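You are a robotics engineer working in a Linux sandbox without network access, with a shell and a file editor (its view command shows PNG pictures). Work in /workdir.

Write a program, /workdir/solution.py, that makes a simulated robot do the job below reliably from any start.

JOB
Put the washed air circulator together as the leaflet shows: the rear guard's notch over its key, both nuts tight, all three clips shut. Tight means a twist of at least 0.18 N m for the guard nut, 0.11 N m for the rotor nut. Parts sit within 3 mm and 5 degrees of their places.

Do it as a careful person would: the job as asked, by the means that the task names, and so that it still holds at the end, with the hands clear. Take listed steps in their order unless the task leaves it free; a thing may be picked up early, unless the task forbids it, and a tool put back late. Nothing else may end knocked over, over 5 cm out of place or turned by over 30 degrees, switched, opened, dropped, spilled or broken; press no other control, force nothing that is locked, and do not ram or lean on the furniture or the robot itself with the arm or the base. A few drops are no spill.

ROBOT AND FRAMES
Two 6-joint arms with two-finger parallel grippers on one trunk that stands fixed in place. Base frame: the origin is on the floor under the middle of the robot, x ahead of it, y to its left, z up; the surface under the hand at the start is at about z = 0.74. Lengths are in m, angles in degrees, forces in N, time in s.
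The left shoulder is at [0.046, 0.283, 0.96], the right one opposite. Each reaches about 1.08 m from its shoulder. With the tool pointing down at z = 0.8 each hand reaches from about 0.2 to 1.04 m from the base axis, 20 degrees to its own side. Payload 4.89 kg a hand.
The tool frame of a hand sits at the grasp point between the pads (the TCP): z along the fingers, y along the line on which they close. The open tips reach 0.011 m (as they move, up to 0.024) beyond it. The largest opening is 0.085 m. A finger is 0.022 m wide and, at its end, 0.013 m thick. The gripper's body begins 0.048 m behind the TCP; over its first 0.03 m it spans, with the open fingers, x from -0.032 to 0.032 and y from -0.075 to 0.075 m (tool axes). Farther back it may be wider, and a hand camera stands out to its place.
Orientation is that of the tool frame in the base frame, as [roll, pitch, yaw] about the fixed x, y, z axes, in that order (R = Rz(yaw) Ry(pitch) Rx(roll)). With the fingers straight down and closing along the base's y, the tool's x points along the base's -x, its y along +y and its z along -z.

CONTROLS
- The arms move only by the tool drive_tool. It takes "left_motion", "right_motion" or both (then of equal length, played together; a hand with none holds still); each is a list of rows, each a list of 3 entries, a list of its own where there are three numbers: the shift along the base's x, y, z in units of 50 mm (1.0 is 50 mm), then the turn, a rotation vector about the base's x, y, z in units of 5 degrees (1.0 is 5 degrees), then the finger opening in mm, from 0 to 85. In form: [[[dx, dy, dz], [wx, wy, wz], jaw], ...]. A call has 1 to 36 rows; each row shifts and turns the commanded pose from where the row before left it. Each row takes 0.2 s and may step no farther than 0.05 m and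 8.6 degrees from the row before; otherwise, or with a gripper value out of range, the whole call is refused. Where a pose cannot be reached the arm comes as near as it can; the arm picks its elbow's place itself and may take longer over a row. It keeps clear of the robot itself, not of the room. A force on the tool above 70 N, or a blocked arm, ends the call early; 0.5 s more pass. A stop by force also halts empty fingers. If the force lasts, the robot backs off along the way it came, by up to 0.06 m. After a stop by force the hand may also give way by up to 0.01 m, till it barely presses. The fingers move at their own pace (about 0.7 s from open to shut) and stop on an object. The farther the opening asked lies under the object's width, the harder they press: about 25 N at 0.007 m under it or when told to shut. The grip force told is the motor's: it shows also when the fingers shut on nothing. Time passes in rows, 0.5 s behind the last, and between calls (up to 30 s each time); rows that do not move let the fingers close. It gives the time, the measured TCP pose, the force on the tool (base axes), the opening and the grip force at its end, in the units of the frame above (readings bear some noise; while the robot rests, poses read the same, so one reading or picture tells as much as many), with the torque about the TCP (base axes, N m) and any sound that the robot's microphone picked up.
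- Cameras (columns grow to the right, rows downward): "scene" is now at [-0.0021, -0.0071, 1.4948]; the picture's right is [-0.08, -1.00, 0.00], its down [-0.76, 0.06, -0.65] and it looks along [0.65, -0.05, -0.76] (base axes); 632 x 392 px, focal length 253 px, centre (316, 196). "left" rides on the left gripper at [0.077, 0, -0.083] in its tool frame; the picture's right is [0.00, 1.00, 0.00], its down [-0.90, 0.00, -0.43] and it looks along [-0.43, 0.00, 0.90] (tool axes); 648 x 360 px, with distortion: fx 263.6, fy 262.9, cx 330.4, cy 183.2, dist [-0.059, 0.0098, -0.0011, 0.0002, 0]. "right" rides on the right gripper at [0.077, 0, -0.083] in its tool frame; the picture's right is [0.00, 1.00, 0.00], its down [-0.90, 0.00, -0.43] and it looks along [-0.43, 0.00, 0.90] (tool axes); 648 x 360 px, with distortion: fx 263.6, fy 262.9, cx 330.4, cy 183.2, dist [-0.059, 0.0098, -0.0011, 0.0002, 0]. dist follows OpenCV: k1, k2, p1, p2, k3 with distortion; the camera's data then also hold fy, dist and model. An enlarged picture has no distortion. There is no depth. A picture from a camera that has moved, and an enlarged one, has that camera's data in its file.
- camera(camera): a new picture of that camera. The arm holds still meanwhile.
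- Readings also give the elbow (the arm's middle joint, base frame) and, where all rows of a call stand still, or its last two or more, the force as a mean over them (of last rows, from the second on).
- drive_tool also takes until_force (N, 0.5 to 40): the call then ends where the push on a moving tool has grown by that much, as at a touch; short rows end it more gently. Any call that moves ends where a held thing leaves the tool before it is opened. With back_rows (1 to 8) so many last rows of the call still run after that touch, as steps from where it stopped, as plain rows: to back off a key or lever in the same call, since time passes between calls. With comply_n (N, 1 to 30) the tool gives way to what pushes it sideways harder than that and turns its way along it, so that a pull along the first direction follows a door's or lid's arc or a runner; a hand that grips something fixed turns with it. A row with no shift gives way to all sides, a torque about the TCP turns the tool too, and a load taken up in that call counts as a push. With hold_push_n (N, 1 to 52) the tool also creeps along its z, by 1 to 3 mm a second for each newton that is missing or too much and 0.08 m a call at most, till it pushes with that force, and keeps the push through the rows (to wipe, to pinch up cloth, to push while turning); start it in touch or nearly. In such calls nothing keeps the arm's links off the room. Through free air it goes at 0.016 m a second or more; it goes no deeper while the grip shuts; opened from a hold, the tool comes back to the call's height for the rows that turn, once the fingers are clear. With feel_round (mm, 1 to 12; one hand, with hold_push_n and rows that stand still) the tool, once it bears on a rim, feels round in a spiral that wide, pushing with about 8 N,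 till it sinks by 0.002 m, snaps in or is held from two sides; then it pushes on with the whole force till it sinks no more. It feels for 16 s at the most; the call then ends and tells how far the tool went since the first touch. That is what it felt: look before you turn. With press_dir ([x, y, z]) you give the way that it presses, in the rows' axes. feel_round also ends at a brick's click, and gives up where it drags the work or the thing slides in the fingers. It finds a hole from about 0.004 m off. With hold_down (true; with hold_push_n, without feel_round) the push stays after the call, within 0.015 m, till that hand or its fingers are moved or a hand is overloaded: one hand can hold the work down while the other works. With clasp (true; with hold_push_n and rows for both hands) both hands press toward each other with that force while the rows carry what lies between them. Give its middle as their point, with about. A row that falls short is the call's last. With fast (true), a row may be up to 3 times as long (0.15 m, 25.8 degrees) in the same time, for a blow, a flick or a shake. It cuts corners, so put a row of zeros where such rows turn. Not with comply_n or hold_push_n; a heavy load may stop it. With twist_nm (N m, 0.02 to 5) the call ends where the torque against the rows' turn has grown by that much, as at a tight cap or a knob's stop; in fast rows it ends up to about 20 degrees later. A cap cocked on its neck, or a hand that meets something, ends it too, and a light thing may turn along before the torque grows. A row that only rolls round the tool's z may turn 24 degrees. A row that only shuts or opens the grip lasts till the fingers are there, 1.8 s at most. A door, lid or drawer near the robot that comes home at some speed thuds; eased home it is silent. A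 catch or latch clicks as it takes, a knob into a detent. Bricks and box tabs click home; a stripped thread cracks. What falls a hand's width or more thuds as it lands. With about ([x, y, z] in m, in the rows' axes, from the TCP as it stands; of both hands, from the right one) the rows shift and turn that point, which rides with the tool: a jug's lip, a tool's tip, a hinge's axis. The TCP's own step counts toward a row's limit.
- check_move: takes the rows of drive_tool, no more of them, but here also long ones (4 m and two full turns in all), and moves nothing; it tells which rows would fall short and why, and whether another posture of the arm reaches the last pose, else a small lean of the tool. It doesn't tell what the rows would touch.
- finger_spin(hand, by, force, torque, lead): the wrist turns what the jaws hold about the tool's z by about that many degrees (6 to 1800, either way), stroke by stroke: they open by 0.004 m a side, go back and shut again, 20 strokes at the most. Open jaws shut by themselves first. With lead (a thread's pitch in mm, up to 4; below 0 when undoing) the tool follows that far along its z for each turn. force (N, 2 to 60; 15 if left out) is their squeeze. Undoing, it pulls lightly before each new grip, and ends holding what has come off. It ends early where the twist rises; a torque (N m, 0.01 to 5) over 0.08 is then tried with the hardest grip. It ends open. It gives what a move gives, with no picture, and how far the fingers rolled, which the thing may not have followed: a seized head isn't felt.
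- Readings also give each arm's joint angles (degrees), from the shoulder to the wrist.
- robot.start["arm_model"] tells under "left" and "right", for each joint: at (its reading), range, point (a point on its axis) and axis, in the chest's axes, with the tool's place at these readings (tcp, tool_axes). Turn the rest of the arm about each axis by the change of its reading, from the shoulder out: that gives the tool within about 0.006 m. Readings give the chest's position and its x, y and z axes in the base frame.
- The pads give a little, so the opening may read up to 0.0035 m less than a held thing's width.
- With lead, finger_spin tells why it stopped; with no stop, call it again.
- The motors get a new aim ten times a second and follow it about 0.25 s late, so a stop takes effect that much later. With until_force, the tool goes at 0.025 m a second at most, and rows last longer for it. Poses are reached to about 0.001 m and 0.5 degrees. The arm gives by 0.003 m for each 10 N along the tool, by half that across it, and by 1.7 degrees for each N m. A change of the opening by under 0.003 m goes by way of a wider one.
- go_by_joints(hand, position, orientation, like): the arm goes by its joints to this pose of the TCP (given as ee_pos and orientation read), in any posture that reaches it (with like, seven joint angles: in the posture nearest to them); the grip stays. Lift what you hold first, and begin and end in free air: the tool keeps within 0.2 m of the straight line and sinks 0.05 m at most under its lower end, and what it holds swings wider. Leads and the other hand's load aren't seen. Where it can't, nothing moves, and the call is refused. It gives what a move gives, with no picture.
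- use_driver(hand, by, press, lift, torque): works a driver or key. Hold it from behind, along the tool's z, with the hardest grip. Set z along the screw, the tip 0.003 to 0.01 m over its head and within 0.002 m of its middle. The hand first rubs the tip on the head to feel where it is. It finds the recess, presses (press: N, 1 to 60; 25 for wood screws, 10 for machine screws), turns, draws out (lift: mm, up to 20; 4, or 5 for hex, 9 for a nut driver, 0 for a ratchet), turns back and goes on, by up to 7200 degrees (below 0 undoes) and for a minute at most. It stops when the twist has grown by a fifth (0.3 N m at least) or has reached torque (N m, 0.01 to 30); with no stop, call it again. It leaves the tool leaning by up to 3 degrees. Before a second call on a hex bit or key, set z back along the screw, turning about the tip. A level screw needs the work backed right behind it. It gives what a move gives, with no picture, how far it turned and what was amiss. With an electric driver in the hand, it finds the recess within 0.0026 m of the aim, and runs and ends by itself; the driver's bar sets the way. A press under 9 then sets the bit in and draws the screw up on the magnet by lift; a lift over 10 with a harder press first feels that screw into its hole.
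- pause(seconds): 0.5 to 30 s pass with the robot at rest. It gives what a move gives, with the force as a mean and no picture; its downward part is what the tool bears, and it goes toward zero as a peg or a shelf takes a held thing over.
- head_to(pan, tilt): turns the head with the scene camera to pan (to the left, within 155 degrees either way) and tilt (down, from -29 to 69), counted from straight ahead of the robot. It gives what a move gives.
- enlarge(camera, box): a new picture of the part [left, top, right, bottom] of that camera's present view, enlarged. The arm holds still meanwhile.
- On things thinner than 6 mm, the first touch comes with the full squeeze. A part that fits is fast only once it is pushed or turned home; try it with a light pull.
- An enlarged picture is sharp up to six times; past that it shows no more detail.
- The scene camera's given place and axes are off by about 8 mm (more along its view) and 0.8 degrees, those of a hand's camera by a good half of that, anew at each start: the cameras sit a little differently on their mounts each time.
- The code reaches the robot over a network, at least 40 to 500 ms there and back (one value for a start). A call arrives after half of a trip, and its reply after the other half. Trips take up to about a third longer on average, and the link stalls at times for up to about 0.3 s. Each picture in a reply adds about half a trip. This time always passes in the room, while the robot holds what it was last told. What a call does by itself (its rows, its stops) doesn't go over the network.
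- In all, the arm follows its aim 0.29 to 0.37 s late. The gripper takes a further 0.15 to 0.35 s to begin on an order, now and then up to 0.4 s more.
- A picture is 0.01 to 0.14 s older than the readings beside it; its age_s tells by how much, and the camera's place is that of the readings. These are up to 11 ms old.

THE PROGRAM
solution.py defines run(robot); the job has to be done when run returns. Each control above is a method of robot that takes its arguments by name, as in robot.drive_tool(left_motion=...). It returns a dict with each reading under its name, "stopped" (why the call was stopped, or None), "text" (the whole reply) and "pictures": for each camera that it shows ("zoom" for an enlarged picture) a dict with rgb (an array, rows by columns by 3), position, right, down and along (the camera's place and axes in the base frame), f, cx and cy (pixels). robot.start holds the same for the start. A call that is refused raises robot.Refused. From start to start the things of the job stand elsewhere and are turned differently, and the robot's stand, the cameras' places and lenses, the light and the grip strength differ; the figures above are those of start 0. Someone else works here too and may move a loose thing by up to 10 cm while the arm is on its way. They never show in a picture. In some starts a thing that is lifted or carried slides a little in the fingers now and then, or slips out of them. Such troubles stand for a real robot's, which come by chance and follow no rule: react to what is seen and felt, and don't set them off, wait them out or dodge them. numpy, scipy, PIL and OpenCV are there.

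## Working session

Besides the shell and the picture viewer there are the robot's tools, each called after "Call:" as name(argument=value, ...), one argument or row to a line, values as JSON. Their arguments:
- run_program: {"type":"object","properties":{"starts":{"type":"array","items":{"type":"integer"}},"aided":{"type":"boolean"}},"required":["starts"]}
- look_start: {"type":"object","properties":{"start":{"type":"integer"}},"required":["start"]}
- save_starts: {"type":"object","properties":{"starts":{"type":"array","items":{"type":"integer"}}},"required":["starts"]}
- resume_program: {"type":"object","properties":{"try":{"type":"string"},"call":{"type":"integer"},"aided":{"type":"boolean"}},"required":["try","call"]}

Start 0 reads:
clock: 0.0
left_ee_pos: [0.577, 0.2342, 1.0232]
left_orientation: [-180.0, 0.0, -180.0]
left_force: [0.3, -0.2, 0.1]
left_ft_torque: [-0.06, 0.01, 0.03]
left_finger_gap: 0.0853
left_grasp_force: 0.0
left_joint angles: [5.6, 7.9, 0.0, 99.3, 107.2, 90.0, 5.7]
left_elbow: [0.1178, 0.4072, 1.3801]
right_ee_pos: [0.5024, -0.2489, 1.1069]
right_orientation: [-180.0, 0.0, -180.0]
right_force: [-0.5, 0.5, -0.2]
right_ft_torque: [-0.02, 0.0, -0.02]
right_finger_gap: 0.0854
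right_grasp_force: 0.0
right_joint angles: [4.7, -4.8, 0.0, 99.9, 95.1, 90.0, 4.7]
right_elbow: [0.0224, -0.4171, 1.3821]
chest position: [-0.0, -0.0001, 0.9602]
chest axes: [[1.0, 0.0, 0.0], [0.0, 1.0, 0.0], [0.0, 0.0, 1.0]]
head pan, tilt: [-4.8, 49.5]
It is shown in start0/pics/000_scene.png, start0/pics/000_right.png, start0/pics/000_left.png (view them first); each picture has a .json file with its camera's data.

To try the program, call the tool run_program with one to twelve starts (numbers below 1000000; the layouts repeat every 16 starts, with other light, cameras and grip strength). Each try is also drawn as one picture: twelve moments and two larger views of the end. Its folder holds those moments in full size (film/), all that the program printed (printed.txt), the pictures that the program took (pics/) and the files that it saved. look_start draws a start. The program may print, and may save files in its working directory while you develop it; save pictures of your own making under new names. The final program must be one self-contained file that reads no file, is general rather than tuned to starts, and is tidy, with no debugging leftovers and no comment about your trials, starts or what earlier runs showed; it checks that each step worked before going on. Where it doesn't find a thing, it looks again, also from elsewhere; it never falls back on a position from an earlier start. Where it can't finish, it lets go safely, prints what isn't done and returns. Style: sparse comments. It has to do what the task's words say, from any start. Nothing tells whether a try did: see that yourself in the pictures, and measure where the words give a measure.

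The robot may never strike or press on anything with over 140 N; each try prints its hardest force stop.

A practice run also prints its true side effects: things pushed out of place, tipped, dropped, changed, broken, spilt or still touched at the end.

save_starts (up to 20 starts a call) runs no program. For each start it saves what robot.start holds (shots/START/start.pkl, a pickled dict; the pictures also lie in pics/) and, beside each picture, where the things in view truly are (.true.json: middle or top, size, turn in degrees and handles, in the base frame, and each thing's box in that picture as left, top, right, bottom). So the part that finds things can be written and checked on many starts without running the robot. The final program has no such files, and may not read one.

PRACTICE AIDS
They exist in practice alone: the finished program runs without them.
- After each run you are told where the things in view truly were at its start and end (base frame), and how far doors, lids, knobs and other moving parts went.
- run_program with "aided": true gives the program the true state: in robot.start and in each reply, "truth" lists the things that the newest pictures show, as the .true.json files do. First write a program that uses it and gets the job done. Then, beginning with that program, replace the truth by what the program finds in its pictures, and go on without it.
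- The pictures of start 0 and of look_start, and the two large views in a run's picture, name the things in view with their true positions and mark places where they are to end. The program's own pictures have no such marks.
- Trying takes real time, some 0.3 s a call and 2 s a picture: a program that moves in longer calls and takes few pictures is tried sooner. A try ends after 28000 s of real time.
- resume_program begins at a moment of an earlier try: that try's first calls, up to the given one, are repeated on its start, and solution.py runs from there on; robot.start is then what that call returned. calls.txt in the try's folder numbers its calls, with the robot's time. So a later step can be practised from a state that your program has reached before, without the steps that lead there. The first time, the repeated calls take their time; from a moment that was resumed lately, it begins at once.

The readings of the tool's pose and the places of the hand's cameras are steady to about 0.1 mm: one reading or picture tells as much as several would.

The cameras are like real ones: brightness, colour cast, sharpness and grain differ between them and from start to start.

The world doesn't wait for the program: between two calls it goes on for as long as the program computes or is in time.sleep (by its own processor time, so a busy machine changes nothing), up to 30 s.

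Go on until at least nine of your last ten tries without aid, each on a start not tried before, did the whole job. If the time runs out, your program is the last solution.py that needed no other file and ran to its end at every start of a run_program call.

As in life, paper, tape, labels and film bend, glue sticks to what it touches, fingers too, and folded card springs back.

```bash
cd /workdir; ls -laR . | head -50; cat start0/pics/*.json; nproc; free -g; python3 -c "import cv2,scipy,numpy;print(cv2.__version__,scipy.__version__,numpy.__version__)"; pip list 2>/dev/null
```

```text
.:
total 16
drwxr-xr-x  4 agent agent 4096 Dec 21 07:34 .
drwxr-xr-x 22 root  root  4096 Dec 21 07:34 ..
drwxr-xr-x  2 agent agent 4096 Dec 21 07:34 pics
drwxr-xr-x  3 agent agent 4096 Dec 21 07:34 start0

./pics:
total 8
drwxr-xr-x 2 agent agent 4096 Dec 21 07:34 .
drwxr-xr-x 4 agent agent 4096 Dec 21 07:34 ..

./start0:
total 12
drwxr-xr-x 3 agent agent 4096 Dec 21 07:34 .
drwxr-xr-x 4 agent agent 4096 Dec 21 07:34 ..
drwxr-xr-x 2 agent agent 4096 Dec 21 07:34 pics

./start0/pics:
total 988
drwxr-xr-x 2 agent agent   4096 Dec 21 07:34 .
drwxr-xr-x 3 agent agent   4096 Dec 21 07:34 ..
-rw-r--r-- 1 agent agent    272 Jan  1  1970 000_left.json
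-rw-r--r-- 1 agent agent 309079 Jan  1  1970 000_left.png
-rw-r--r-- 1 agent agent    276 Jan  1  1970 000_right.json
-rw-r--r-- 1 agent agent 311587 Jan  1  1970 000_right.png
-rw-r--r-- 1 agent agent    199 Jan  1  1970 000_scene.json
-rw-r--r-- 1 agent agent 363119 Jan  1  1970 000_scene.png
{"position": [0.501, 0.235, 1.107], "right": [-0.0009, 1.0, -0.0008], "down": [0.9022, 0.0012, 0.4312], "along": [0.4312, -0.0004, -0.9022], "f": 263.6, "cx": 330.4, "cy": 183.2, "fy": 262.9, "dist": [-0.059, 0.0098, -0.0011, 0.0002, 0], "model": "radial", "age_s": 0.093}{"position": [0.4261, -0.2489, 1.1911], "right": [-0.0006, 1.0, -0.0005], "down": [0.9025, 0.0007, 0.4308], "along": [0.4308, -0.0002, -0.9025], "f": 263.6, "cx": 330.4, "cy": 183.2, "fy": 262.9, "dist": [-0.059, 0.0098, -0.0011, 0.0002, 0], "model": "radial", "age_s": 0.098}{"position": [-0.0021, -0.0071, 1.4948], "right": [-0.0842, -0.9965, 0.0], "down": [-0.758, 0.064, -0.6491], "along": [0.6468, -0.0546, -0.7607], "f": 252.9, "cx": 316.0, "cy": 196.0, "age_s": 0.088}2
               total        used        free      shared  buff/cache   available
Mem:               3           0           3           0           0           3
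Swap:              0           0           0
4.12.0 1.16.1 2.3.5
```

View /workdir/start0/pics/000_scene.png

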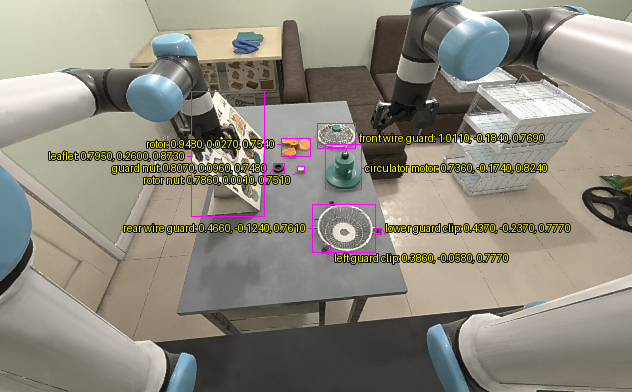

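View /workdir/start0/pics/000_right.png

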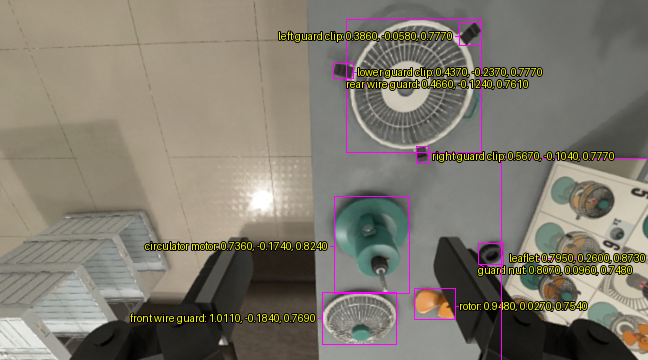

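View /workdir/start0/pics/000_left.png

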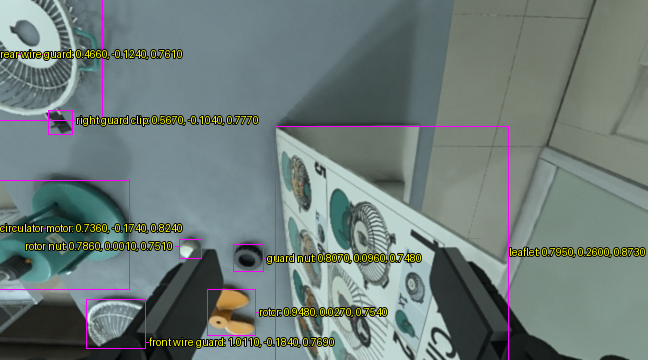

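Call:
save_starts(
  starts=[0,1,2,3,4,5,6,7,8,9,10,11,12,13,14,15],
)

```text
shots/0: start.pkl, pics/000_scene.true.json, pics/000_right.true.json, pics/000_left.true.json
shots/1: start.pkl, pics/000_scene.true.json, pics/000_right.true.json, pics/000_left.true.json
shots/2: start.pkl, pics/000_scene.true.json, pics/000_right.true.json, pics/000_left.true.json
shots/3: start.pkl, pics/000_scene.true.json, pics/000_right.true.json, pics/000_left.true.json
shots/4: start.pkl, pics/000_scene.true.json, pics/000_right.true.json, pics/000_left.true.json
shots/5: start.pkl, pics/000_scene.true.json, pics/000_right.true.json, pics/000_left.true.json
shots/6: start.pkl, pics/000_scene.true.json, pics/000_right.true.json, pics/000_left.true.json
shots/7: start.pkl, pics/000_scene.true.json, pics/000_right.true.json, pics/000_left.true.json
shots/8: start.pkl, pics/000_scene.true.json, pics/000_right.true.json, pics/000_left.true.json
shots/9: start.pkl, pics/000_scene.true.json, pics/000_right.true.json, pics/000_left.true.json
shots/10: start.pkl, pics/000_scene.true.json, pics/000_right.true.json, pics/000_left.true.json
shots/11: start.pkl, pics/000_scene.true.json, pics/000_right.true.json, pics/000_left.true.json
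shots/12: start.pkl, pics/000_scene.true.json, pics/000_right.true.json, pics/000_left.true.json
shots/13: start.pkl, pics/000_scene.true.json, pics/000_right.true.json, pics/000_left.true.json
shots/14: start.pkl, pics/000_scene.true.json, pics/000_right.true.json, pics/000_left.true.json
shots/15: start.pkl, pics/000_scene.true.json, pics/000_right.true.json, pics/000_left.true.json
```

```bash
cd /workdir; ls -R shots/0; cat shots/0/pics/000_scene.true.json; echo; python3 -c "
import pickle
s=pickle.load(open('shots/0/start.pkl','rb'))
for k,v in s.items():
    if k=='pictures':
        for c,p in v.items(): print(c,{a:(b.shape if a=='rgb' else b) for a,b in p.items()})
    else: print(k,repr(v))
"
python3 -c "
from PIL import Image
W=Image.new('RGB',(632*3,392*3))
for i in range(9):
    W.paste(Image.open(f'shots/{i}/pics/000_scene.png'),(632*(i%3),392*(i//3)))
W.save('pics/m1.png')
W=Image.new('RGB',(632*3,392*3))
for i in range(7):
    W.paste(Image.open(f'shots/{i+9}/pics/000_scene.png'),(632*(i%3),392*(i//3)))
W.save('pics/m2.png')
"
```

```text
shots/0:
pics
start.pkl

shots/0/pics:
000_left.json
000_left.png
000_left.true.json
000_right.json
000_right.png
000_right.true.json
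000_scene.json
000_scene.png
000_scene.true.json
{"time_s": 0.0, "things": [{"name": "circulator motor", "centre": [0.736, -0.174, 0.824], "size": [0.15, 0.15, 0.169], "yaw": -160.0, "tilt": 0, "foot_top_z": [0.74, 0.909], "box": [325, 144, 361, 189]}, {"name": "rear wire guard", "centre": [0.466, -0.124, 0.761], "size": [0.182, 0.201, 0.042], "yaw": -14.0, "tilt": 0, "foot_top_z": [0.74, 0.782], "box": [312, 204, 375, 252]}, {"name": "rotor", "centre": [0.948, 0.027, 0.754], "size": [0.14, 0.138, 0.028], "yaw": 51.0, "tilt": 0, "foot_top_z": [0.74, 0.768], "box": [281, 138, 310, 156]}, {"name": "front wire guard", "centre": [1.011, -0.184, 0.769], "size": [0.182, 0.182, 0.059], "yaw": 89.0, "tilt": 0, "foot_top_z": [0.74, 0.799], "box": [317, 123, 355, 148]}, {"name": "guard nut", "centre": [0.807, 0.096, 0.748], "size": [0.044, 0.044, 0.015], "yaw": -70.0, "tilt": 0, "foot_top_z": [0.74, 0.755], "box": [273, 163, 284, 173]}, {"name": "rotor nut", "centre": [0.786, 0.001, 0.751], "size": [0.028, 0.028, 0.021], "yaw": 145.0, "tilt": 0, "foot_top_z": [0.74, 0.761], "box": [297, 166, 304, 173]}, {"name": "leaflet", "centre": [0.795, 0.26, 0.873], "size": [0.42, 0.193, 0.265], "yaw": 0.0, "tilt": 0, "foot_top_z": [0.74, 1.005], "box": [191, 91, 264, 216]}, {"name": "lower guard clip", "centre": [0.437, -0.237, 0.777], "moves": "turns", "axis": [-0.97, 0.24, 0.0], "pivot": [0.44, -0.226, 0.776], "now": -0.0, "shut_open": [90.0, 0.0], "box": [373, 228, 381, 234]}, {"name": "right guard clip", "centre": [0.567, -0.104, 0.777], "moves": "turns", "axis": [0.27, -0.96, 0.0], "pivot": [0.556, -0.107, 0.776], "now": -0.0, "shut_open": [90.0, 0.0]}, {"name": "left guard clip", "centre": [0.386, -0.058, 0.777], "moves": "turns", "axis": [0.7, 0.72, 0.0], "pivot": [0.395, -0.066, 0.776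], "now": -0.0, "shut_open": [90.0, 0.0], "box": [321, 245, 330, 253]}]}
stopped None
text 'clock: 0.0\nleft_ee_pos: [0.577, 0.2342, 1.0232]\nleft_orientation: [-180.0, 0.0, -180.0]\nleft_force: [0.3, -0.2, 0.1]\nleft_ft_torque: [-0.06, 0.01, 0.03]\nleft_finger_gap: 0.0853\nleft_grasp_force: 0.0\nleft_joint angles: [5.6, 7.9, 0.0, 99.3, 107.2, 90.0, 5.7]\nleft_elbow: [0.1178, 0.4072, 1.3801]\nright_ee_pos: [0.5024, -0.2489, 1.1069]\nright_orientation: [-180.0, 0.0, -180.0]\nright_force: [-0.5, 0.5, -0.2]\nright_ft_torque: [-0.02, 0.0, -0.02]\nright_finger_gap: 0.0854\nright_grasp_force: 0.0\nright_joint angles: [4.7, -4.8, 0.0, 99.9, 95.1, 90.0, 4.7]\nright_elbow: [0.0224, -0.4171, 1.3821]\nchest position: [-0.0, -0.0001, 0.9602]\nchest axes: [[1.0, 0.0, 0.0], [0.0, 1.0, 0.0], [0.0, 0.0, 1.0]]\nhead pan, tilt: [-4.8, 49.5]'
clock 0.0
left_ee_pos [0.577, 0.2342, 1.0232]
left_orientation [-180.0, 0.0, -180.0]
left_force [0.3, -0.2, 0.1]
left_ft_torque [-0.06, 0.01, 0.03]
left_finger_gap 0.0853
left_grasp_force 0.0
left_joint angles [5.6, 7.9, 0.0, 99.3, 107.2, 90.0, 5.7]
left_elbow [0.1178, 0.4072, 1.3801]
right_ee_pos [0.5024, -0.2489, 1.1069]
right_orientation [-180.0, 0.0, -180.0]
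right_force [-0.5, 0.5, -0.2]
right_ft_torque [-0.02, 0.0, -0.02]
right_finger_gap 0.0854
right_grasp_force 0.0
right_joint angles [4.7, -4.8, 0.0, 99.9, 95.1, 90.0, 4.7]
right_elbow [0.0224, -0.4171, 1.3821]
chest position [-0.0, -0.0001, 0.9602]
chest axes [[1.0, 0.0, 0.0], [0.0, 1.0, 0.0], [0.0, 0.0, 1.0]]
head pan, tilt [-4.8, 49.5]
scene {'position': array([-0.0021, -0.0071,  1.4948]), 'right': array([-0.0842, -0.9965,  0.    ]), 'down': array([-0.758 ,  0.064 , -0.6491]), 'along': array([ 0.6468, -0.0546, -0.7607]), 'f': 252.9, 'cx': 316.0, 'cy': 196.0, 'age_s': 0.088, 'rgb': (392, 632, 3)}
right {'position': array([ 0.4261, -0.2489,  1.1911]), 'right': array([-6.e-04,  1.e+00, -5.e-04]), 'down': array([9.025e-01, 7.000e-04, 4.308e-01]), 'along': array([ 4.308e-01, -2.000e-04, -9.025e-01]), 'f': 263.6, 'cx': 330.4, 'cy': 183.2, 'fy': 262.9, 'dist': array([-0.059 ,  0.0098, -0.0011,  0.0002,  0.    ]), 'model': 'radial', 'age_s': 0.098, 'rgb': (360, 648, 3)}
left {'position': array([0.501, 0.235, 1.107]), 'right': array([-9.e-04,  1.e+00, -8.e-04]), 'down': array([0.9022, 0.0012, 0.4312]), 'along': array([ 4.312e-01, -4.000e-04, -9.022e-01]), 'f': 263.6, 'cx': 330.4, 'cy': 183.2, 'fy': 262.9, 'dist': array([-0.059 ,  0.0098, -0.0011,  0.0002,  0.    ]), 'model': 'radial', 'age_s': 0.093, 'rgb': (360, 648, 3)}
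arm_model {'left': {'at': [5.65, 7.87, 0.0, 99.32, 107.21, 89.98, 5.67], 'range': [[-170.0, 170.0], [-95.0, 112.0], [0.0, 0.0], [2.0, 164.0], [-66.0, 273.0], [-170.0, 170.0], [-175.0, 175.0]], 'point': [[0.06, 0.42, 0.0], [0.0464, 0.2827, 0.0], [0.0464, 0.2827, 0.0], [0.1172, 0.4073, 0.421], [0.4899, 0.3704, 0.3052], [0.4774, 0.2441, 0.3052], [0.5769, 0.2342, 0.2052]], 'axis': [[0.0, 0.0, -1.0], [0.0984, 0.9951, 0.0], [0.0, 0.0, 0.0], [0.0984, 0.9951, 0.0], [-0.0984, -0.9951, 0.0], [0.9951, -0.0984, 0.0004], [-0.0003, 0.0003, 1.0]], 'slides': [False, False, False, False, False, False, False], 'tcp': [0.577, 0.2341, 0.0632], 'tool_axes': [[-1.0, -0.0003, -0.0003], [-0.0003, 1.0, -0.0003], [0.0003, -0.0003, -1.0]]}, 'right': {'at': [4.73, -4.81, 0.0, 99.86, 95.05, 90.0, 4.73], 'range': [[-170.0, 170.0], [-95.0, 112.0], [0.0, 0.0], [2.0, 164.0], [-66.0, 273.0], [-170.0, 170.0], [-175.0, 175.0]], 'point': [[0.06, -0.42, 0.0], [0.0486, -0.2825, 0.0], [0.0486, -0.2825, 0.0], [0.0239, -0.416, 0.4235], [0.4131, -0.3837, 0.389], [0.4026, -0.2572, 0.389], [0.5023, -0.2489, 0.289]], 'axis': [[0.0, 0.0, 1.0], [-0.0825, 0.9966, 0.0], [0.0, 0.0, 0.0], [-0.0825, 0.9966, 0.0], [0.0825, -0.9966, 0.0], [-0.9966, -0.0825, 0.0], [0.0, 0.0, -1.0]], 'slides': [False, False, False, False, False, False, False], 'tcp': [0.5023, -0.2489, 0.1469], 'tool_axes': [[-1.0, 0.0, 0.0], [0.0, 1.0, 0.0], [0.0, 0.0, -1.0]]}}
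```

View /workdir/pics/m1.png

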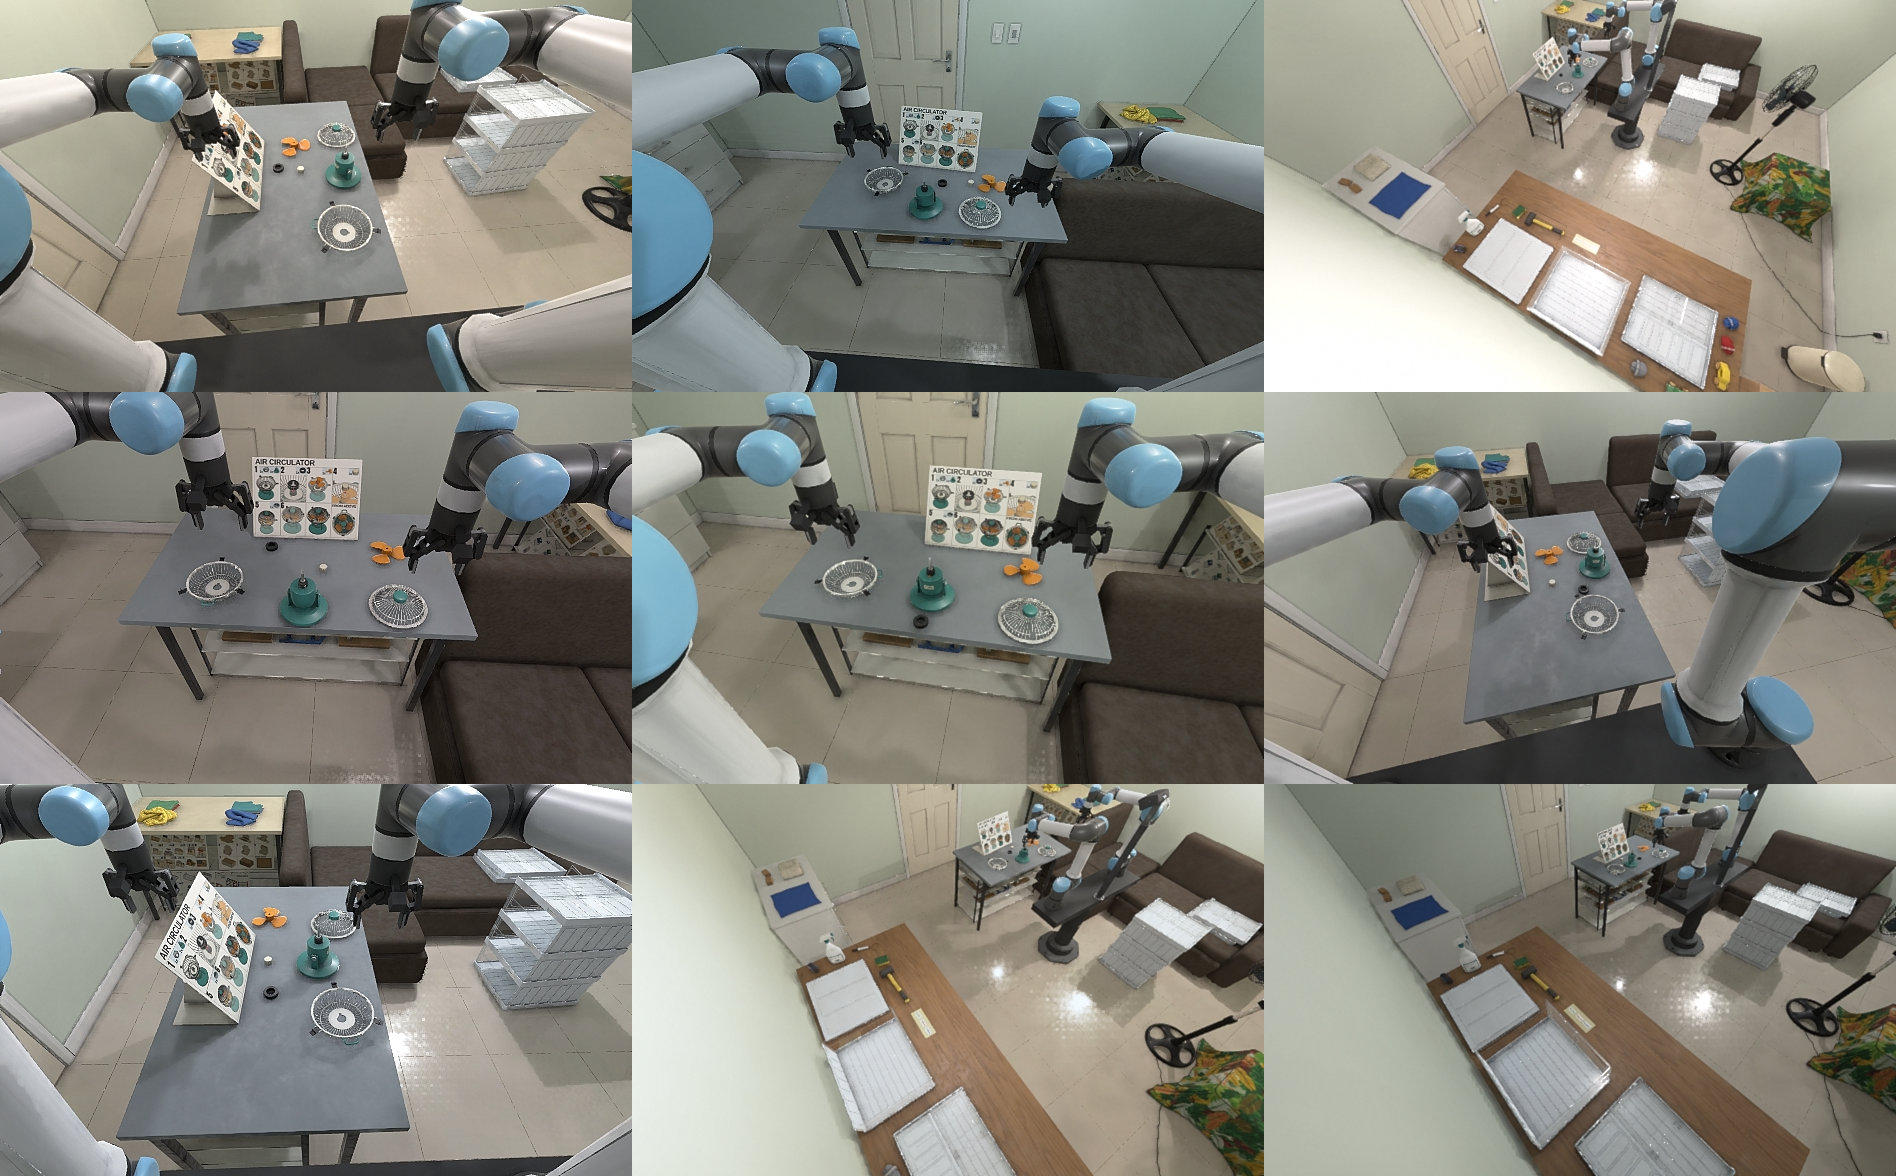

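View /workdir/pics/m2.png

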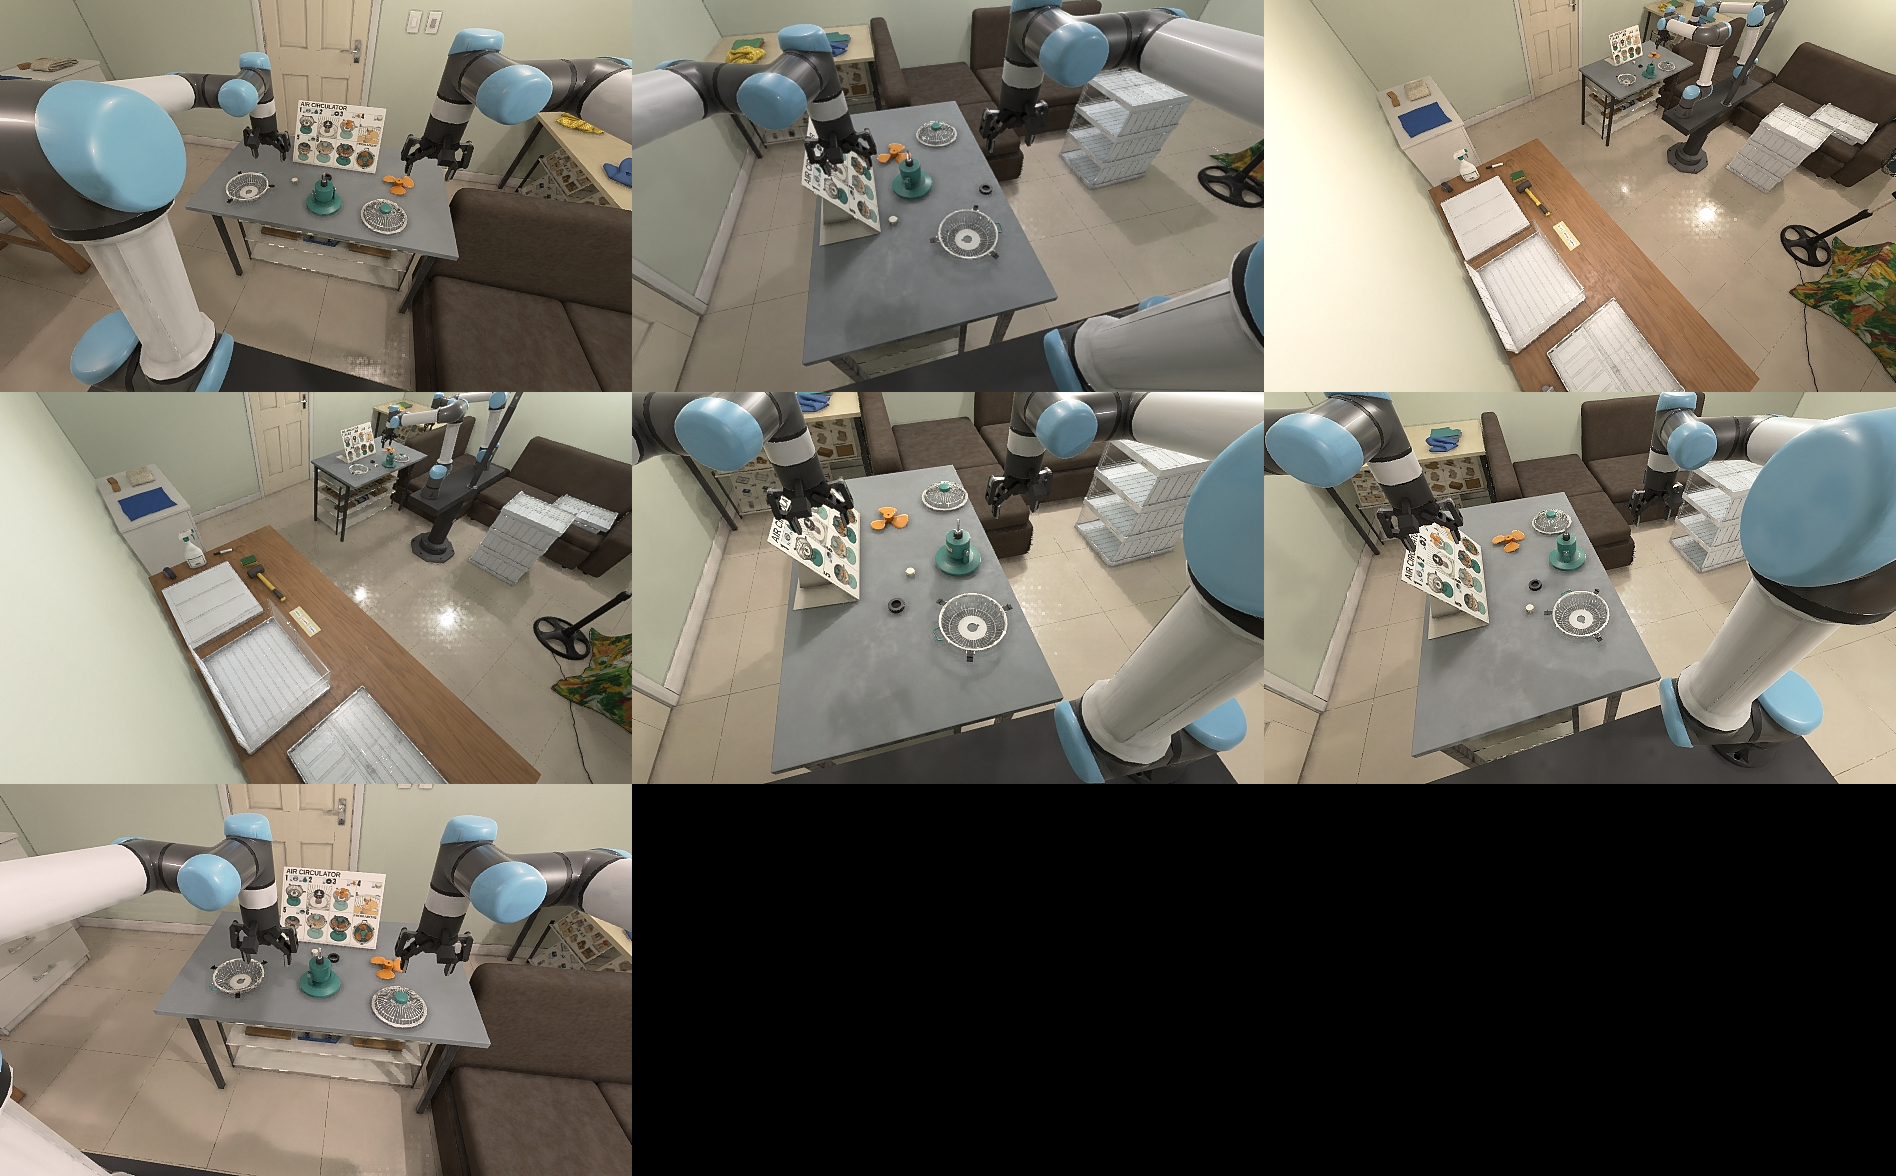

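```bash
cd /workdir; python3 -c "
import pickle,json,numpy as np
for i in range(16):
    s=pickle.load(open(f'shots/{i}/start.pkl','rb'))
    print('==',i,s['left_ee_pos'],s['right_ee_pos'],s.get('head pan, tilt'),s['chest position'], s['left_orientation'], s['right_orientation'])
    for c,p in s['pictures'].items(): print('   ',c,p['position'],p['rgb'].shape,p['f'],p.get('dist'))
    T={}
    for c in ['scene','left','right']:
        for t in json.load(open(f'shots/{i}/pics/000_{c}.true.json'))['things']: T[t['name']]=t
    for n,t in T.items():
        if 'size' in t: print('  ',n,t['centre'],t['size'],t['yaw'],t['foot_top_z'])
"

```

```text
== 0 [0.577, 0.2342, 1.0232] [0.5024, -0.2489, 1.1069] [-4.8, 49.5] [-0.0, -0.0001, 0.9602] [-180.0, 0.0, -180.0] [-180.0, 0.0, -180.0]
    scene [-0.0021 -0.0071  1.4948] (392, 632, 3) 252.9 None
    right [ 0.4261 -0.2489  1.1911] (360, 648, 3) 263.6 [-0.059   0.0098 -0.0011  0.0002  0.    ]
    left [0.501 0.235 1.107] (360, 648, 3) 263.6 [-0.059   0.0098 -0.0011  0.0002  0.    ]
   circulator motor [0.736, -0.174, 0.824] [0.15, 0.15, 0.169] -160.0 [0.74, 0.909]
   rear wire guard [0.466, -0.124, 0.761] [0.182, 0.201, 0.042] -14.0 [0.74, 0.782]
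   rotor [0.948, 0.027, 0.754] [0.14, 0.138, 0.028] 51.0 [0.74, 0.768]
   front wire guard [1.011, -0.184, 0.769] [0.182, 0.182, 0.059] 89.0 [0.74, 0.799]
   guard nut [0.807, 0.096, 0.748] [0.044, 0.044, 0.015] -70.0 [0.74, 0.755]
   rotor nut [0.786, 0.001, 0.751] [0.028, 0.028, 0.021] 145.0 [0.74, 0.761]
   leaflet [0.795, 0.26, 0.873] [0.42, 0.193, 0.265] 0.0 [0.74, 1.005]
== 1 [0.5819, 0.2705, 1.1216] [0.5225, -0.2031, 1.0166] [4.0, 43.0] [0.0, -0.0001, 0.96] [-180.0, 0.0, -180.0] [-180.0, 0.0, -180.0]
    scene [0.0043 0.0063 1.5047] (392, 632, 3) 237.6 None
    right [ 0.4462 -0.2024  1.1008] (360, 648, 3) 263.6 [-0.059   0.0098 -0.0011  0.0002  0.    ]
    left [0.5048 0.2714 1.2052] (360, 648, 3) 263.6 [-0.059   0.0098 -0.0011  0.0002  0.    ]
   circulator motor [0.746, 0.141, 0.824] [0.15, 0.15, 0.169] 127.0 [0.74, 0.909]
   rear wire guard [0.898, 0.36, 0.761] [0.182, 0.201, 0.042] -93.0 [0.74, 0.782]
   rotor [0.929, -0.164, 0.754] [0.14, 0.138, 0.028] -90.0 [0.74, 0.768]
   front wire guard [0.73, -0.098, 0.769] [0.182, 0.182, 0.059] -17.0 [0.74, 0.799]
   guard nut [0.914, 0.08, 0.748] [0.044, 0.044, 0.015] 2.0 [0.74, 0.755]
   rotor nut [0.926, -0.061, 0.751] [0.028, 0.028, 0.021] -78.0 [0.74, 0.761]
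== 2 [0.6728, 0.3635, 1.0544] [0.5723, -0.2538, 1.0747] None [0.0001, 0.0001, 0.9599] [-180.0, 0.0, 180.0] [-180.0, 0.0, -180.0]
    scene [-0.4408  2.3207  2.3396] (392, 632, 3) 214.0 None
    right [ 0.4955 -0.2546  1.159 ] (360, 648, 3) 263.6 [-0.059   0.0098 -0.0011  0.0002  0.    ]
    left [0.5964 0.3627 1.138 ] (360, 648, 3) 263.6 [-0.059   0.0098 -0.0011  0.0002  0.    ]
   circulator motor [0.781, 0.055, 0.824] [0.15, 0.15, 0.169] -20.0 [0.74, 0.909]
   rear wire guard [0.767, 0.403, 0.761] [0.182, 0.201, 0.042] -7.0 [0.74, 0.782]
   rotor [0.974, -0.214, 0.754] [0.14, 0.138, 0.028] -163.0 [0.74, 0.768]
   front wire guard [0.757, -0.236, 0.769] [0.182, 0.182, 0.059] 92.0 [0.74, 0.799]
   guard nut [0.957, 0.166, 0.748] [0.044, 0.044, 0.015] 4.0 [0.74, 0.755]
   rotor nut [0.905, -0.085, 0.751] [0.028, 0.028, 0.021] 135.0 [0.74, 0.761]
== 3 [0.5781, 0.2368, 1.1239] [0.5177, -0.2147, 1.0756] [3.4, 44.2] [-0.0001, 0.0001, 0.96] [180.0, 0.0, -180.0] [-180.0, 0.0, -180.0]
    scene [0.0033 0.0054 1.5029] (392, 632, 3) 320.2 None
    right [ 0.4408 -0.2143  1.1592] (360, 648, 3) 263.6 [-0.059   0.0098 -0.0011  0.0002  0.    ]
    left [0.5002 0.2372 1.2074] (360, 648, 3) 263.6 [-0.059   0.0098 -0.0011  0.0002  0.    ]
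   circulator motor [0.687, 0.079, 0.824] [0.15, 0.15, 0.169] 90.0 [0.74, 0.909]
   rear wire guard [0.757, 0.38, 0.761] [0.182, 0.201, 0.042] 93.0 [0.74, 0.782]
   rotor [0.981, -0.214, 0.754] [0.14, 0.138, 0.028] 169.0 [0.74, 0.768]
   front wire guard [0.711, -0.22, 0.769] [0.182, 0.182, 0.059] -151.0 [0.74, 0.799]
   guard nut [0.998, 0.23, 0.748] [0.044, 0.044, 0.015] -65.0 [0.74, 0.755]
   rotor nut [0.878, 0.025, 0.751] [0.028, 0.028, 0.021] 46.0 [0.74, 0.761]
== 4 [0.5773, 0.3875, 1.0825] [0.5849, -0.1348, 1.0861] [9.6, 42.9] [-0.0001, 0.0001, 0.9601] [180.0, 0.0, 180.0] [-180.0, 0.0, 180.0]
    scene [0.0034 0.0152 1.505 ] (392, 632, 3) 325.6 None
    right [ 0.5075 -0.1343  1.1704] (360, 648, 3) 263.6 [-0.059   0.0098 -0.0011  0.0002  0.    ]
    left [0.4983 0.3873 1.1659] (360, 648, 3) 263.6 [-0.059   0.0098 -0.0011  0.0002  0.    ]
   circulator motor [0.77, 0.205, 0.824] [0.15, 0.15, 0.169] -90.0 [0.74, 0.909]
   rear wire guard [0.787, 0.487, 0.761] [0.182, 0.201, 0.042] -158.0 [0.74, 0.782]
   rotor [0.943, -0.097, 0.754] [0.14, 0.138, 0.028] 113.0 [0.74, 0.768]
   front wire guard [0.712, -0.111, 0.769] [0.182, 0.182, 0.059] 2.0 [0.74, 0.799]
   guard nut [0.65, 0.216, 0.748] [0.044, 0.044, 0.015] 31.0 [0.74, 0.755]
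   rotor nut [0.878, 0.244, 0.751] [0.028, 0.028, 0.021] 89.0 [0.74, 0.761]
== 5 [0.5473, 0.1211, 1.0503] [0.6669, -0.421, 1.0486] [-11.6, 46.5] [0.0001, 0.0, 0.9599] [180.0, 0.0, -180.0] [180.0, 0.0, -180.0]
    scene [-4.0000e-04 -1.7600e-02  1.4993e+00] (392, 632, 3) 233.7 None
    right [ 0.5905 -0.4205  1.1325] (360, 648, 3) 263.6 [-0.059   0.0098 -0.0011  0.0002  0.    ]
    left [0.4701 0.122  1.134 ] (360, 648, 3) 263.6 [-0.059   0.0098 -0.0011  0.0002  0.    ]
   circulator motor [0.804, -0.256, 0.824] [0.15, 0.15, 0.169] -99.0 [0.74, 0.909]
   rear wire guard [0.52, -0.171, 0.761] [0.182, 0.201, 0.042] -4.0 [0.74, 0.782]
   rotor [0.945, -0.054, 0.754] [0.14, 0.138, 0.028] 79.0 [0.74, 0.768]
   front wire guard [1.008, -0.251, 0.769] [0.182, 0.182, 0.059] -91.0 [0.74, 0.799]
   guard nut [0.676, -0.174, 0.748] [0.044, 0.044, 0.015] -77.0 [0.74, 0.755]
   rotor nut [0.744, -0.045, 0.751] [0.028, 0.028, 0.021] 4.0 [0.74, 0.761]
   leaflet [0.916, 0.156, 0.873] [0.42, 0.193, 0.265] 1.0 [0.74, 1.005]
== 6 [0.6494, 0.3596, 1.0755] [0.5372, -0.1599, 1.1061] [-1.8, 46.8] [0.0001, 0.0, 0.96] [180.0, 0.0, -180.0] [180.0, 0.0, 180.0]
    scene [ 1.0000e-03 -2.7000e-03  1.4989e+00] (392, 632, 3) 308.8 None
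    right [ 0.4596 -0.16    1.19  ] (360, 648, 3) 263.6 [-0.059   0.0098 -0.0011  0.0002  0.    ]
    left [0.5722 0.3586 1.1592] (360, 648, 3) 263.6 [-0.059   0.0098 -0.0011  0.0002  0.    ]
   circulator motor [0.798, -0.046, 0.824] [0.15, 0.15, 0.169] -18.0 [0.74, 0.909]
   rear wire guard [0.55, -0.11, 0.761] [0.182, 0.201, 0.042] 99.0 [0.74, 0.782]
   rotor [1.079, 0.137, 0.754] [0.14, 0.138, 0.028] -105.0 [0.74, 0.768]
   front wire guard [1.028, -0.118, 0.769] [0.182, 0.182, 0.059] -174.0 [0.74, 0.799]
   guard nut [0.665, 0.109, 0.748] [0.044, 0.044, 0.015] -53.0 [0.74, 0.755]
   rotor nut [0.814, 0.129, 0.751] [0.028, 0.028, 0.021] -154.0 [0.74, 0.761]
   leaflet [0.759, 0.288, 0.873] [0.42, 0.193, 0.265] -1.0 [0.74, 1.005]
== 7 [0.5626, 0.3448, 1.0612] [0.5102, -0.2319, 1.0983] None [0.0002, -0.0001, 0.9601] [180.0, 0.0, 180.0] [-180.0, 0.0, -180.0]
    scene [-0.8722  2.09    2.2494] (392, 632, 3) 247.8 None
    right [ 0.4328 -0.2321  1.1825] (360, 648, 3) 263.6 [-0.059   0.0098 -0.0011  0.0002  0.    ]
    left [0.4853 0.3441 1.1446] (360, 648, 3) 263.6 [-0.059   0.0098 -0.0011  0.0002  0.    ]
   circulator motor [0.763, 0.126, 0.824] [0.15, 0.15, 0.169] 26.0 [0.74, 0.909]
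   rear wire guard [0.811, 0.419, 0.761] [0.182, 0.201, 0.042] -135.0 [0.74, 0.782]
   rotor [0.945, -0.172, 0.754] [0.14, 0.138, 0.028] 10.0 [0.74, 0.768]
   front wire guard [0.724, -0.188, 0.769] [0.182, 0.182, 0.059] -29.0 [0.74, 0.799]
   guard nut [0.927, 0.154, 0.748] [0.044, 0.044, 0.015] -119.0 [0.74, 0.755]
   rotor nut [0.979, 0.08, 0.751] [0.028, 0.028, 0.021] -121.0 [0.74, 0.761]
== 8 [0.5102, 0.2318, 1.0297] [0.5417, -0.1438, 1.0994] None [-0.0001, -0.0001, 0.9599] [-180.0, 0.0, -180.0] [179.9, 0.1, -180.0]
    scene [-0.8344  2.3632  2.0106] (392, 632, 3) 242.0 None
    right [ 0.4646 -0.1445  1.1833] (360, 648, 3) 263.6 [-0.059   0.0098 -0.0011  0.0002  0.    ]
    left [0.4345 0.2312 1.1136] (360, 648, 3) 263.6 [-0.059   0.0098 -0.0011  0.0002  0.    ]
   circulator motor [0.792, 0.212, 0.824] [0.15, 0.15, 0.169] -65.0 [0.74, 0.909]
   rear wire guard [0.787, 0.462, 0.761] [0.182, 0.201, 0.042] -5.0 [0.74, 0.782]
   rotor [0.952, -0.194, 0.754] [0.14, 0.138, 0.028] -95.0 [0.74, 0.768]
   front wire guard [0.721, -0.219, 0.769] [0.182, 0.182, 0.059] 178.0 [0.74, 0.799]
   guard nut [0.812, 0.039, 0.748] [0.044, 0.044, 0.015] -34.0 [0.74, 0.755]
== 9 [0.6364, 0.3339, 1.0401] [0.5454, -0.1291, 1.1221] [13.5, 42.7] [0.0, -0.0001, 0.9601] [180.0, 0.0, 180.0] [-180.0, 0.0, -180.0]
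    scene [0.0023 0.0212 1.5053] (392, 632, 3) 255.2 None
    right [ 0.4679 -0.1291  1.2059] (360, 648, 3) 263.6 [-0.059   0.0098 -0.0011  0.0002  0.    ]
    left [0.5591 0.3337 1.1236] (360, 648, 3) 263.6 [-0.059   0.0098 -0.0011  0.0002  0.    ]
   circulator motor [0.761, 0.176, 0.824] [0.15, 0.15, 0.169] 119.0 [0.74, 0.909]
   rear wire guard [0.764, 0.517, 0.761] [0.182, 0.201, 0.042] -106.0 [0.74, 0.782]
   rotor [0.957, -0.137, 0.754] [0.14, 0.138, 0.028] -164.0 [0.74, 0.768]
   front wire guard [0.739, -0.077, 0.769] [0.182, 0.182, 0.059] -101.0 [0.74, 0.799]
   guard nut [0.929, 0.198, 0.748] [0.044, 0.044, 0.015] -57.0 [0.74, 0.755]
   rotor nut [0.868, 0.337, 0.751] [0.028, 0.028, 0.021] 116.0 [0.74, 0.761]
== 10 [0.5535, 0.0883, 1.052] [0.4824, -0.2853, 1.1037] [-13.7, 47.5] [-0.0002, 0.0, 0.9602] [180.0, 0.0, -180.0] [-180.0, 0.0, -180.0]
    scene [-0.0022 -0.0205  1.4978] (392, 632, 3) 285.4 None
    right [ 0.4063 -0.2856  1.1877] (360, 648, 3) 263.6 [-0.059   0.0098 -0.0011  0.0002  0.    ]
    left [0.4774 0.0887 1.1359] (360, 648, 3) 263.6 [-0.059   0.0098 -0.0011  0.0002  0.    ]
   circulator motor [0.771, -0.07, 0.824] [0.15, 0.15, 0.169] 155.0 [0.74, 0.909]
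   rear wire guard [0.486, -0.211, 0.761] [0.182, 0.201, 0.042] 179.0 [0.74, 0.782]
   rotor [0.967, -0.023, 0.754] [0.14, 0.138, 0.028] 2.0 [0.74, 0.768]
   front wire guard [1.061, -0.227, 0.769] [0.182, 0.182, 0.059] 11.0 [0.74, 0.799]
   guard nut [0.679, -0.329, 0.748] [0.044, 0.044, 0.015] 81.0 [0.74, 0.755]
   rotor nut [0.614, 0.019, 0.751] [0.028, 0.028, 0.021] -23.0 [0.74, 0.761]
   leaflet [0.788, 0.163, 0.873] [0.42, 0.193, 0.265] 1.0 [0.74, 1.005]
== 11 [0.6031, 0.234, 1.095] [0.6159, -0.1788, 1.0574] None [0.0, -0.0, 0.9599] [180.0, 0.0, 180.0] [180.0, 0.0, -180.0]
    scene [-0.839   2.21    2.1642] (392, 632, 3) 243.4 None
    right [ 0.5384 -0.1785  1.1416] (360, 648, 3) 263.6 [-0.059   0.0098 -0.0011  0.0002  0.    ]
    left [0.5252 0.233  1.1787] (360, 648, 3) 263.6 [-0.059   0.0098 -0.0011  0.0002  0.    ]
   circulator motor [0.729, 0.132, 0.824] [0.15, 0.15, 0.169] 0.0 [0.74, 0.909]
   rear wire guard [0.779, 0.416, 0.761] [0.182, 0.201, 0.042] -121.0 [0.74, 0.782]
   rotor [0.98, -0.2, 0.754] [0.14, 0.138, 0.028] 94.0 [0.74, 0.768]
   front wire guard [0.731, -0.136, 0.769] [0.182, 0.182, 0.059] 19.0 [0.74, 0.799]
   guard nut [0.904, 0.089, 0.748] [0.044, 0.044, 0.015] 16.0 [0.74, 0.755]
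   rotor nut [0.998, 0.1, 0.751] [0.028, 0.028, 0.021] 105.0 [0.74, 0.761]
== 12 [0.6108, 0.4163, 1.0222] [0.5961, -0.1639, 1.0275] None [-0.0, 0.0001, 0.96] [-180.0, 0.0, 180.0] [180.0, 0.0, -180.0]
    scene [-0.9047  2.4256  1.978 ] (392, 632, 3) 256.9 None
    right [ 0.5189 -0.1633  1.1117] (360, 648, 3) 263.6 [-0.059   0.0098 -0.0011  0.0002  0.    ]
    left [0.5332 0.4166 1.1059] (360, 648, 3) 263.6 [-0.059   0.0098 -0.0011  0.0002  0.    ]
   circulator motor [0.712, 0.175, 0.824] [0.15, 0.15, 0.169] 172.0 [0.74, 0.909]
   rear wire guard [0.791, 0.532, 0.761] [0.182, 0.201, 0.042] -164.0 [0.74, 0.782]
   rotor [0.95, -0.091, 0.754] [0.14, 0.138, 0.028] -147.0 [0.74, 0.768]
   front wire guard [0.734, -0.035, 0.769] [0.182, 0.182, 0.059] -86.0 [0.74, 0.799]
   guard nut [0.858, 0.265, 0.748] [0.044, 0.044, 0.015] 80.0 [0.74, 0.755]
   rotor nut [0.774, 0.296, 0.751] [0.028, 0.028, 0.021] -144.0 [0.74, 0.761]
== 13 [0.5472, 0.1225, 1.0788] [0.5518, -0.3068, 1.0316] [-14.2, 50.2] [0.0002, 0.0, 0.9598] [180.0, 0.0, 180.0] [-180.0, 0.0, 180.0]
    scene [-0.005  -0.0205  1.4938] (392, 632, 3) 317.0 None
    right [ 0.4757 -0.307   1.1157] (360, 648, 3) 263.6 [-0.059   0.0098 -0.0011  0.0002  0.    ]
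    left [0.4706 0.1231 1.1626] (360, 648, 3) 263.6 [-0.059   0.0098 -0.0011  0.0002  0.    ]
   circulator motor [0.699, -0.208, 0.824] [0.15, 0.15, 0.169] -157.0 [0.74, 0.909]
   rear wire guard [0.433, -0.172, 0.761] [0.182, 0.201, 0.042] 10.0 [0.74, 0.782]
   rotor [0.968, -0.016, 0.754] [0.14, 0.138, 0.028] -102.0 [0.74, 0.768]
   front wire guard [1.05, -0.246, 0.769] [0.182, 0.182, 0.059] -25.0 [0.74, 0.799]
   guard nut [0.559, 0.014, 0.748] [0.044, 0.044, 0.015] 97.0 [0.74, 0.755]
   rotor nut [0.676, -0.047, 0.751] [0.028, 0.028, 0.021] 167.0 [0.74, 0.761]
   leaflet [0.824, 0.202, 0.873] [0.42, 0.193, 0.265] -3.0 [0.74, 1.005]
== 14 [0.5417, 0.1449, 1.1192] [0.567, -0.4083, 1.0496] [-17.4, 48.0] [-0.0001, 0.0002, 0.96] [180.0, 0.0, -180.0] [180.0, 0.0, -180.0]
    scene [-0.0041 -0.0257  1.4971] (392, 632, 3) 274.2 None
    right [ 0.4905 -0.409   1.1338] (360, 648, 3) 263.6 [-0.059   0.0098 -0.0011  0.0002  0.    ]
    left [0.4655 0.1442 1.203 ] (360, 648, 3) 263.6 [-0.059   0.0098 -0.0011  0.0002  0.    ]
   circulator motor [0.81, -0.214, 0.824] [0.15, 0.15, 0.169] 162.0 [0.74, 0.909]
   rear wire guard [0.515, -0.176, 0.761] [0.182, 0.201, 0.042] -78.0 [0.74, 0.782]
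   rotor [0.991, 0.002, 0.754] [0.14, 0.138, 0.028] 82.0 [0.74, 0.768]
   front wire guard [1.075, -0.21, 0.769] [0.182, 0.182, 0.059] 106.0 [0.74, 0.799]
   guard nut [0.701, -0.06, 0.748] [0.044, 0.044, 0.015] 38.0 [0.74, 0.755]
   rotor nut [0.594, -0.022, 0.751] [0.028, 0.028, 0.021] 151.0 [0.74, 0.761]
   leaflet [0.786, 0.216, 0.873] [0.42, 0.193, 0.265] 1.0 [0.74, 1.005]
== 15 [0.5262, 0.1936, 1.0712] [0.5364, -0.1628, 1.0746] [7.5, 42.4] [0.0, 0.0001, 0.96] [-180.0, 0.0, 180.0] [-180.0, 0.0, -180.0]
    scene [0.0042 0.0119 1.5057] (392, 632, 3) 300.3 None
    right [ 0.4596 -0.1623  1.1587] (360, 648, 3) 263.6 [-0.059   0.0098 -0.0011  0.0002  0.    ]
    left [0.4483 0.1945 1.1551] (360, 648, 3) 263.6 [-0.059   0.0098 -0.0011  0.0002  0.    ]
   circulator motor [0.807, 0.105, 0.824] [0.15, 0.15, 0.169] 135.0 [0.74, 0.909]
   rear wire guard [0.777, 0.407, 0.761] [0.182, 0.201, 0.042] 46.0 [0.74, 0.782]
   rotor [0.928, -0.152, 0.754] [0.14, 0.138, 0.028] -174.0 [0.74, 0.768]
   front wire guard [0.725, -0.176, 0.769] [0.182, 0.182, 0.059] 78.0 [0.74, 0.799]
   guard nut [0.96, 0.067, 0.748] [0.044, 0.044, 0.015] 140.0 [0.74, 0.755]
   rotor nut [0.984, 0.147, 0.751] [0.028, 0.028, 0.021] -40.0 [0.74, 0.761]
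```

Call:
look_start(
  start=3,
)

```text
clock: 0.0
left_ee_pos: [0.5781, 0.2368, 1.1239]
left_orientation: [180.0, 0.0, -180.0]
left_force: [0.3, 0.0, -0.4]
left_ft_torque: [0.03, 0.01, -0.02]
left_finger_gap: 0.0851
left_grasp_force: 0.0
left_joint angles: [5.3, 5.5, 0.0, 87.0, 92.5, 90.0, 5.4]
left_elbow: [0.1021, 0.4077, 1.3824]
right_ee_pos: [0.5177, -0.2147, 1.0756]
right_orientation: [-180.0, 0.0, -180.0]
right_force: [-1.1, 0.4, -0.2]
right_ft_torque: [-0.02, 0.03, 0.02]
right_finger_gap: 0.0853
right_grasp_force: 0.0
right_joint angles: [8.6, -0.4, 0.0, 100.3, 99.9, 90.0, 8.6]
right_elbow: [0.0567, -0.4129, 1.3853]
chest position: [-0.0001, 0.0001, 0.96]
chest axes: [[1.0, 0.0, 0.0], [0.0, 1.0, 0.0], [0.0, 0.0, 1.0]]
head pan, tilt: [3.4, 44.2]
pictures: runs/002_start3/pics/000_scene.png, runs/002_start3/pics/000_right.png, runs/002_start3/pics/000_left.png
```

```bash
cd /workdir; cat > solution.py <<'E'
import numpy as np
def run(robot):
    print(dir(robot))
    r=robot.enlarge(camera="scene",box=[245,58,370,155])
    print(r['text'])
    print({k:(v.shape if k=='rgb' else v) for k,v in r['pictures']['zoom'].items()})
    r=robot.enlarge(camera="scene",box=[250,62,310,112])
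    r=robot.enlarge(camera="scene",box=[303,62,363,112])
    r=robot.enlarge(camera="scene",box=[250,103,310,153])
    r=robot.enlarge(camera="scene",box=[303,103,363,153])
    r=robot.enlarge(camera="scene",box=[265,165,345,240])
    r=robot.enlarge(camera="scene",box=[175,155,255,225])
    r=robot.enlarge(camera="scene",box=[360,140,440,245])
    print(r.keys())
    r=robot.drive_tool(left_motion=[[[0.5,0,0],[0,0,0],85]])
    print(r.keys(), r['text'], r['pictures'].keys())
    print(r.get('truth'))
E
```

```text
(no output)
```

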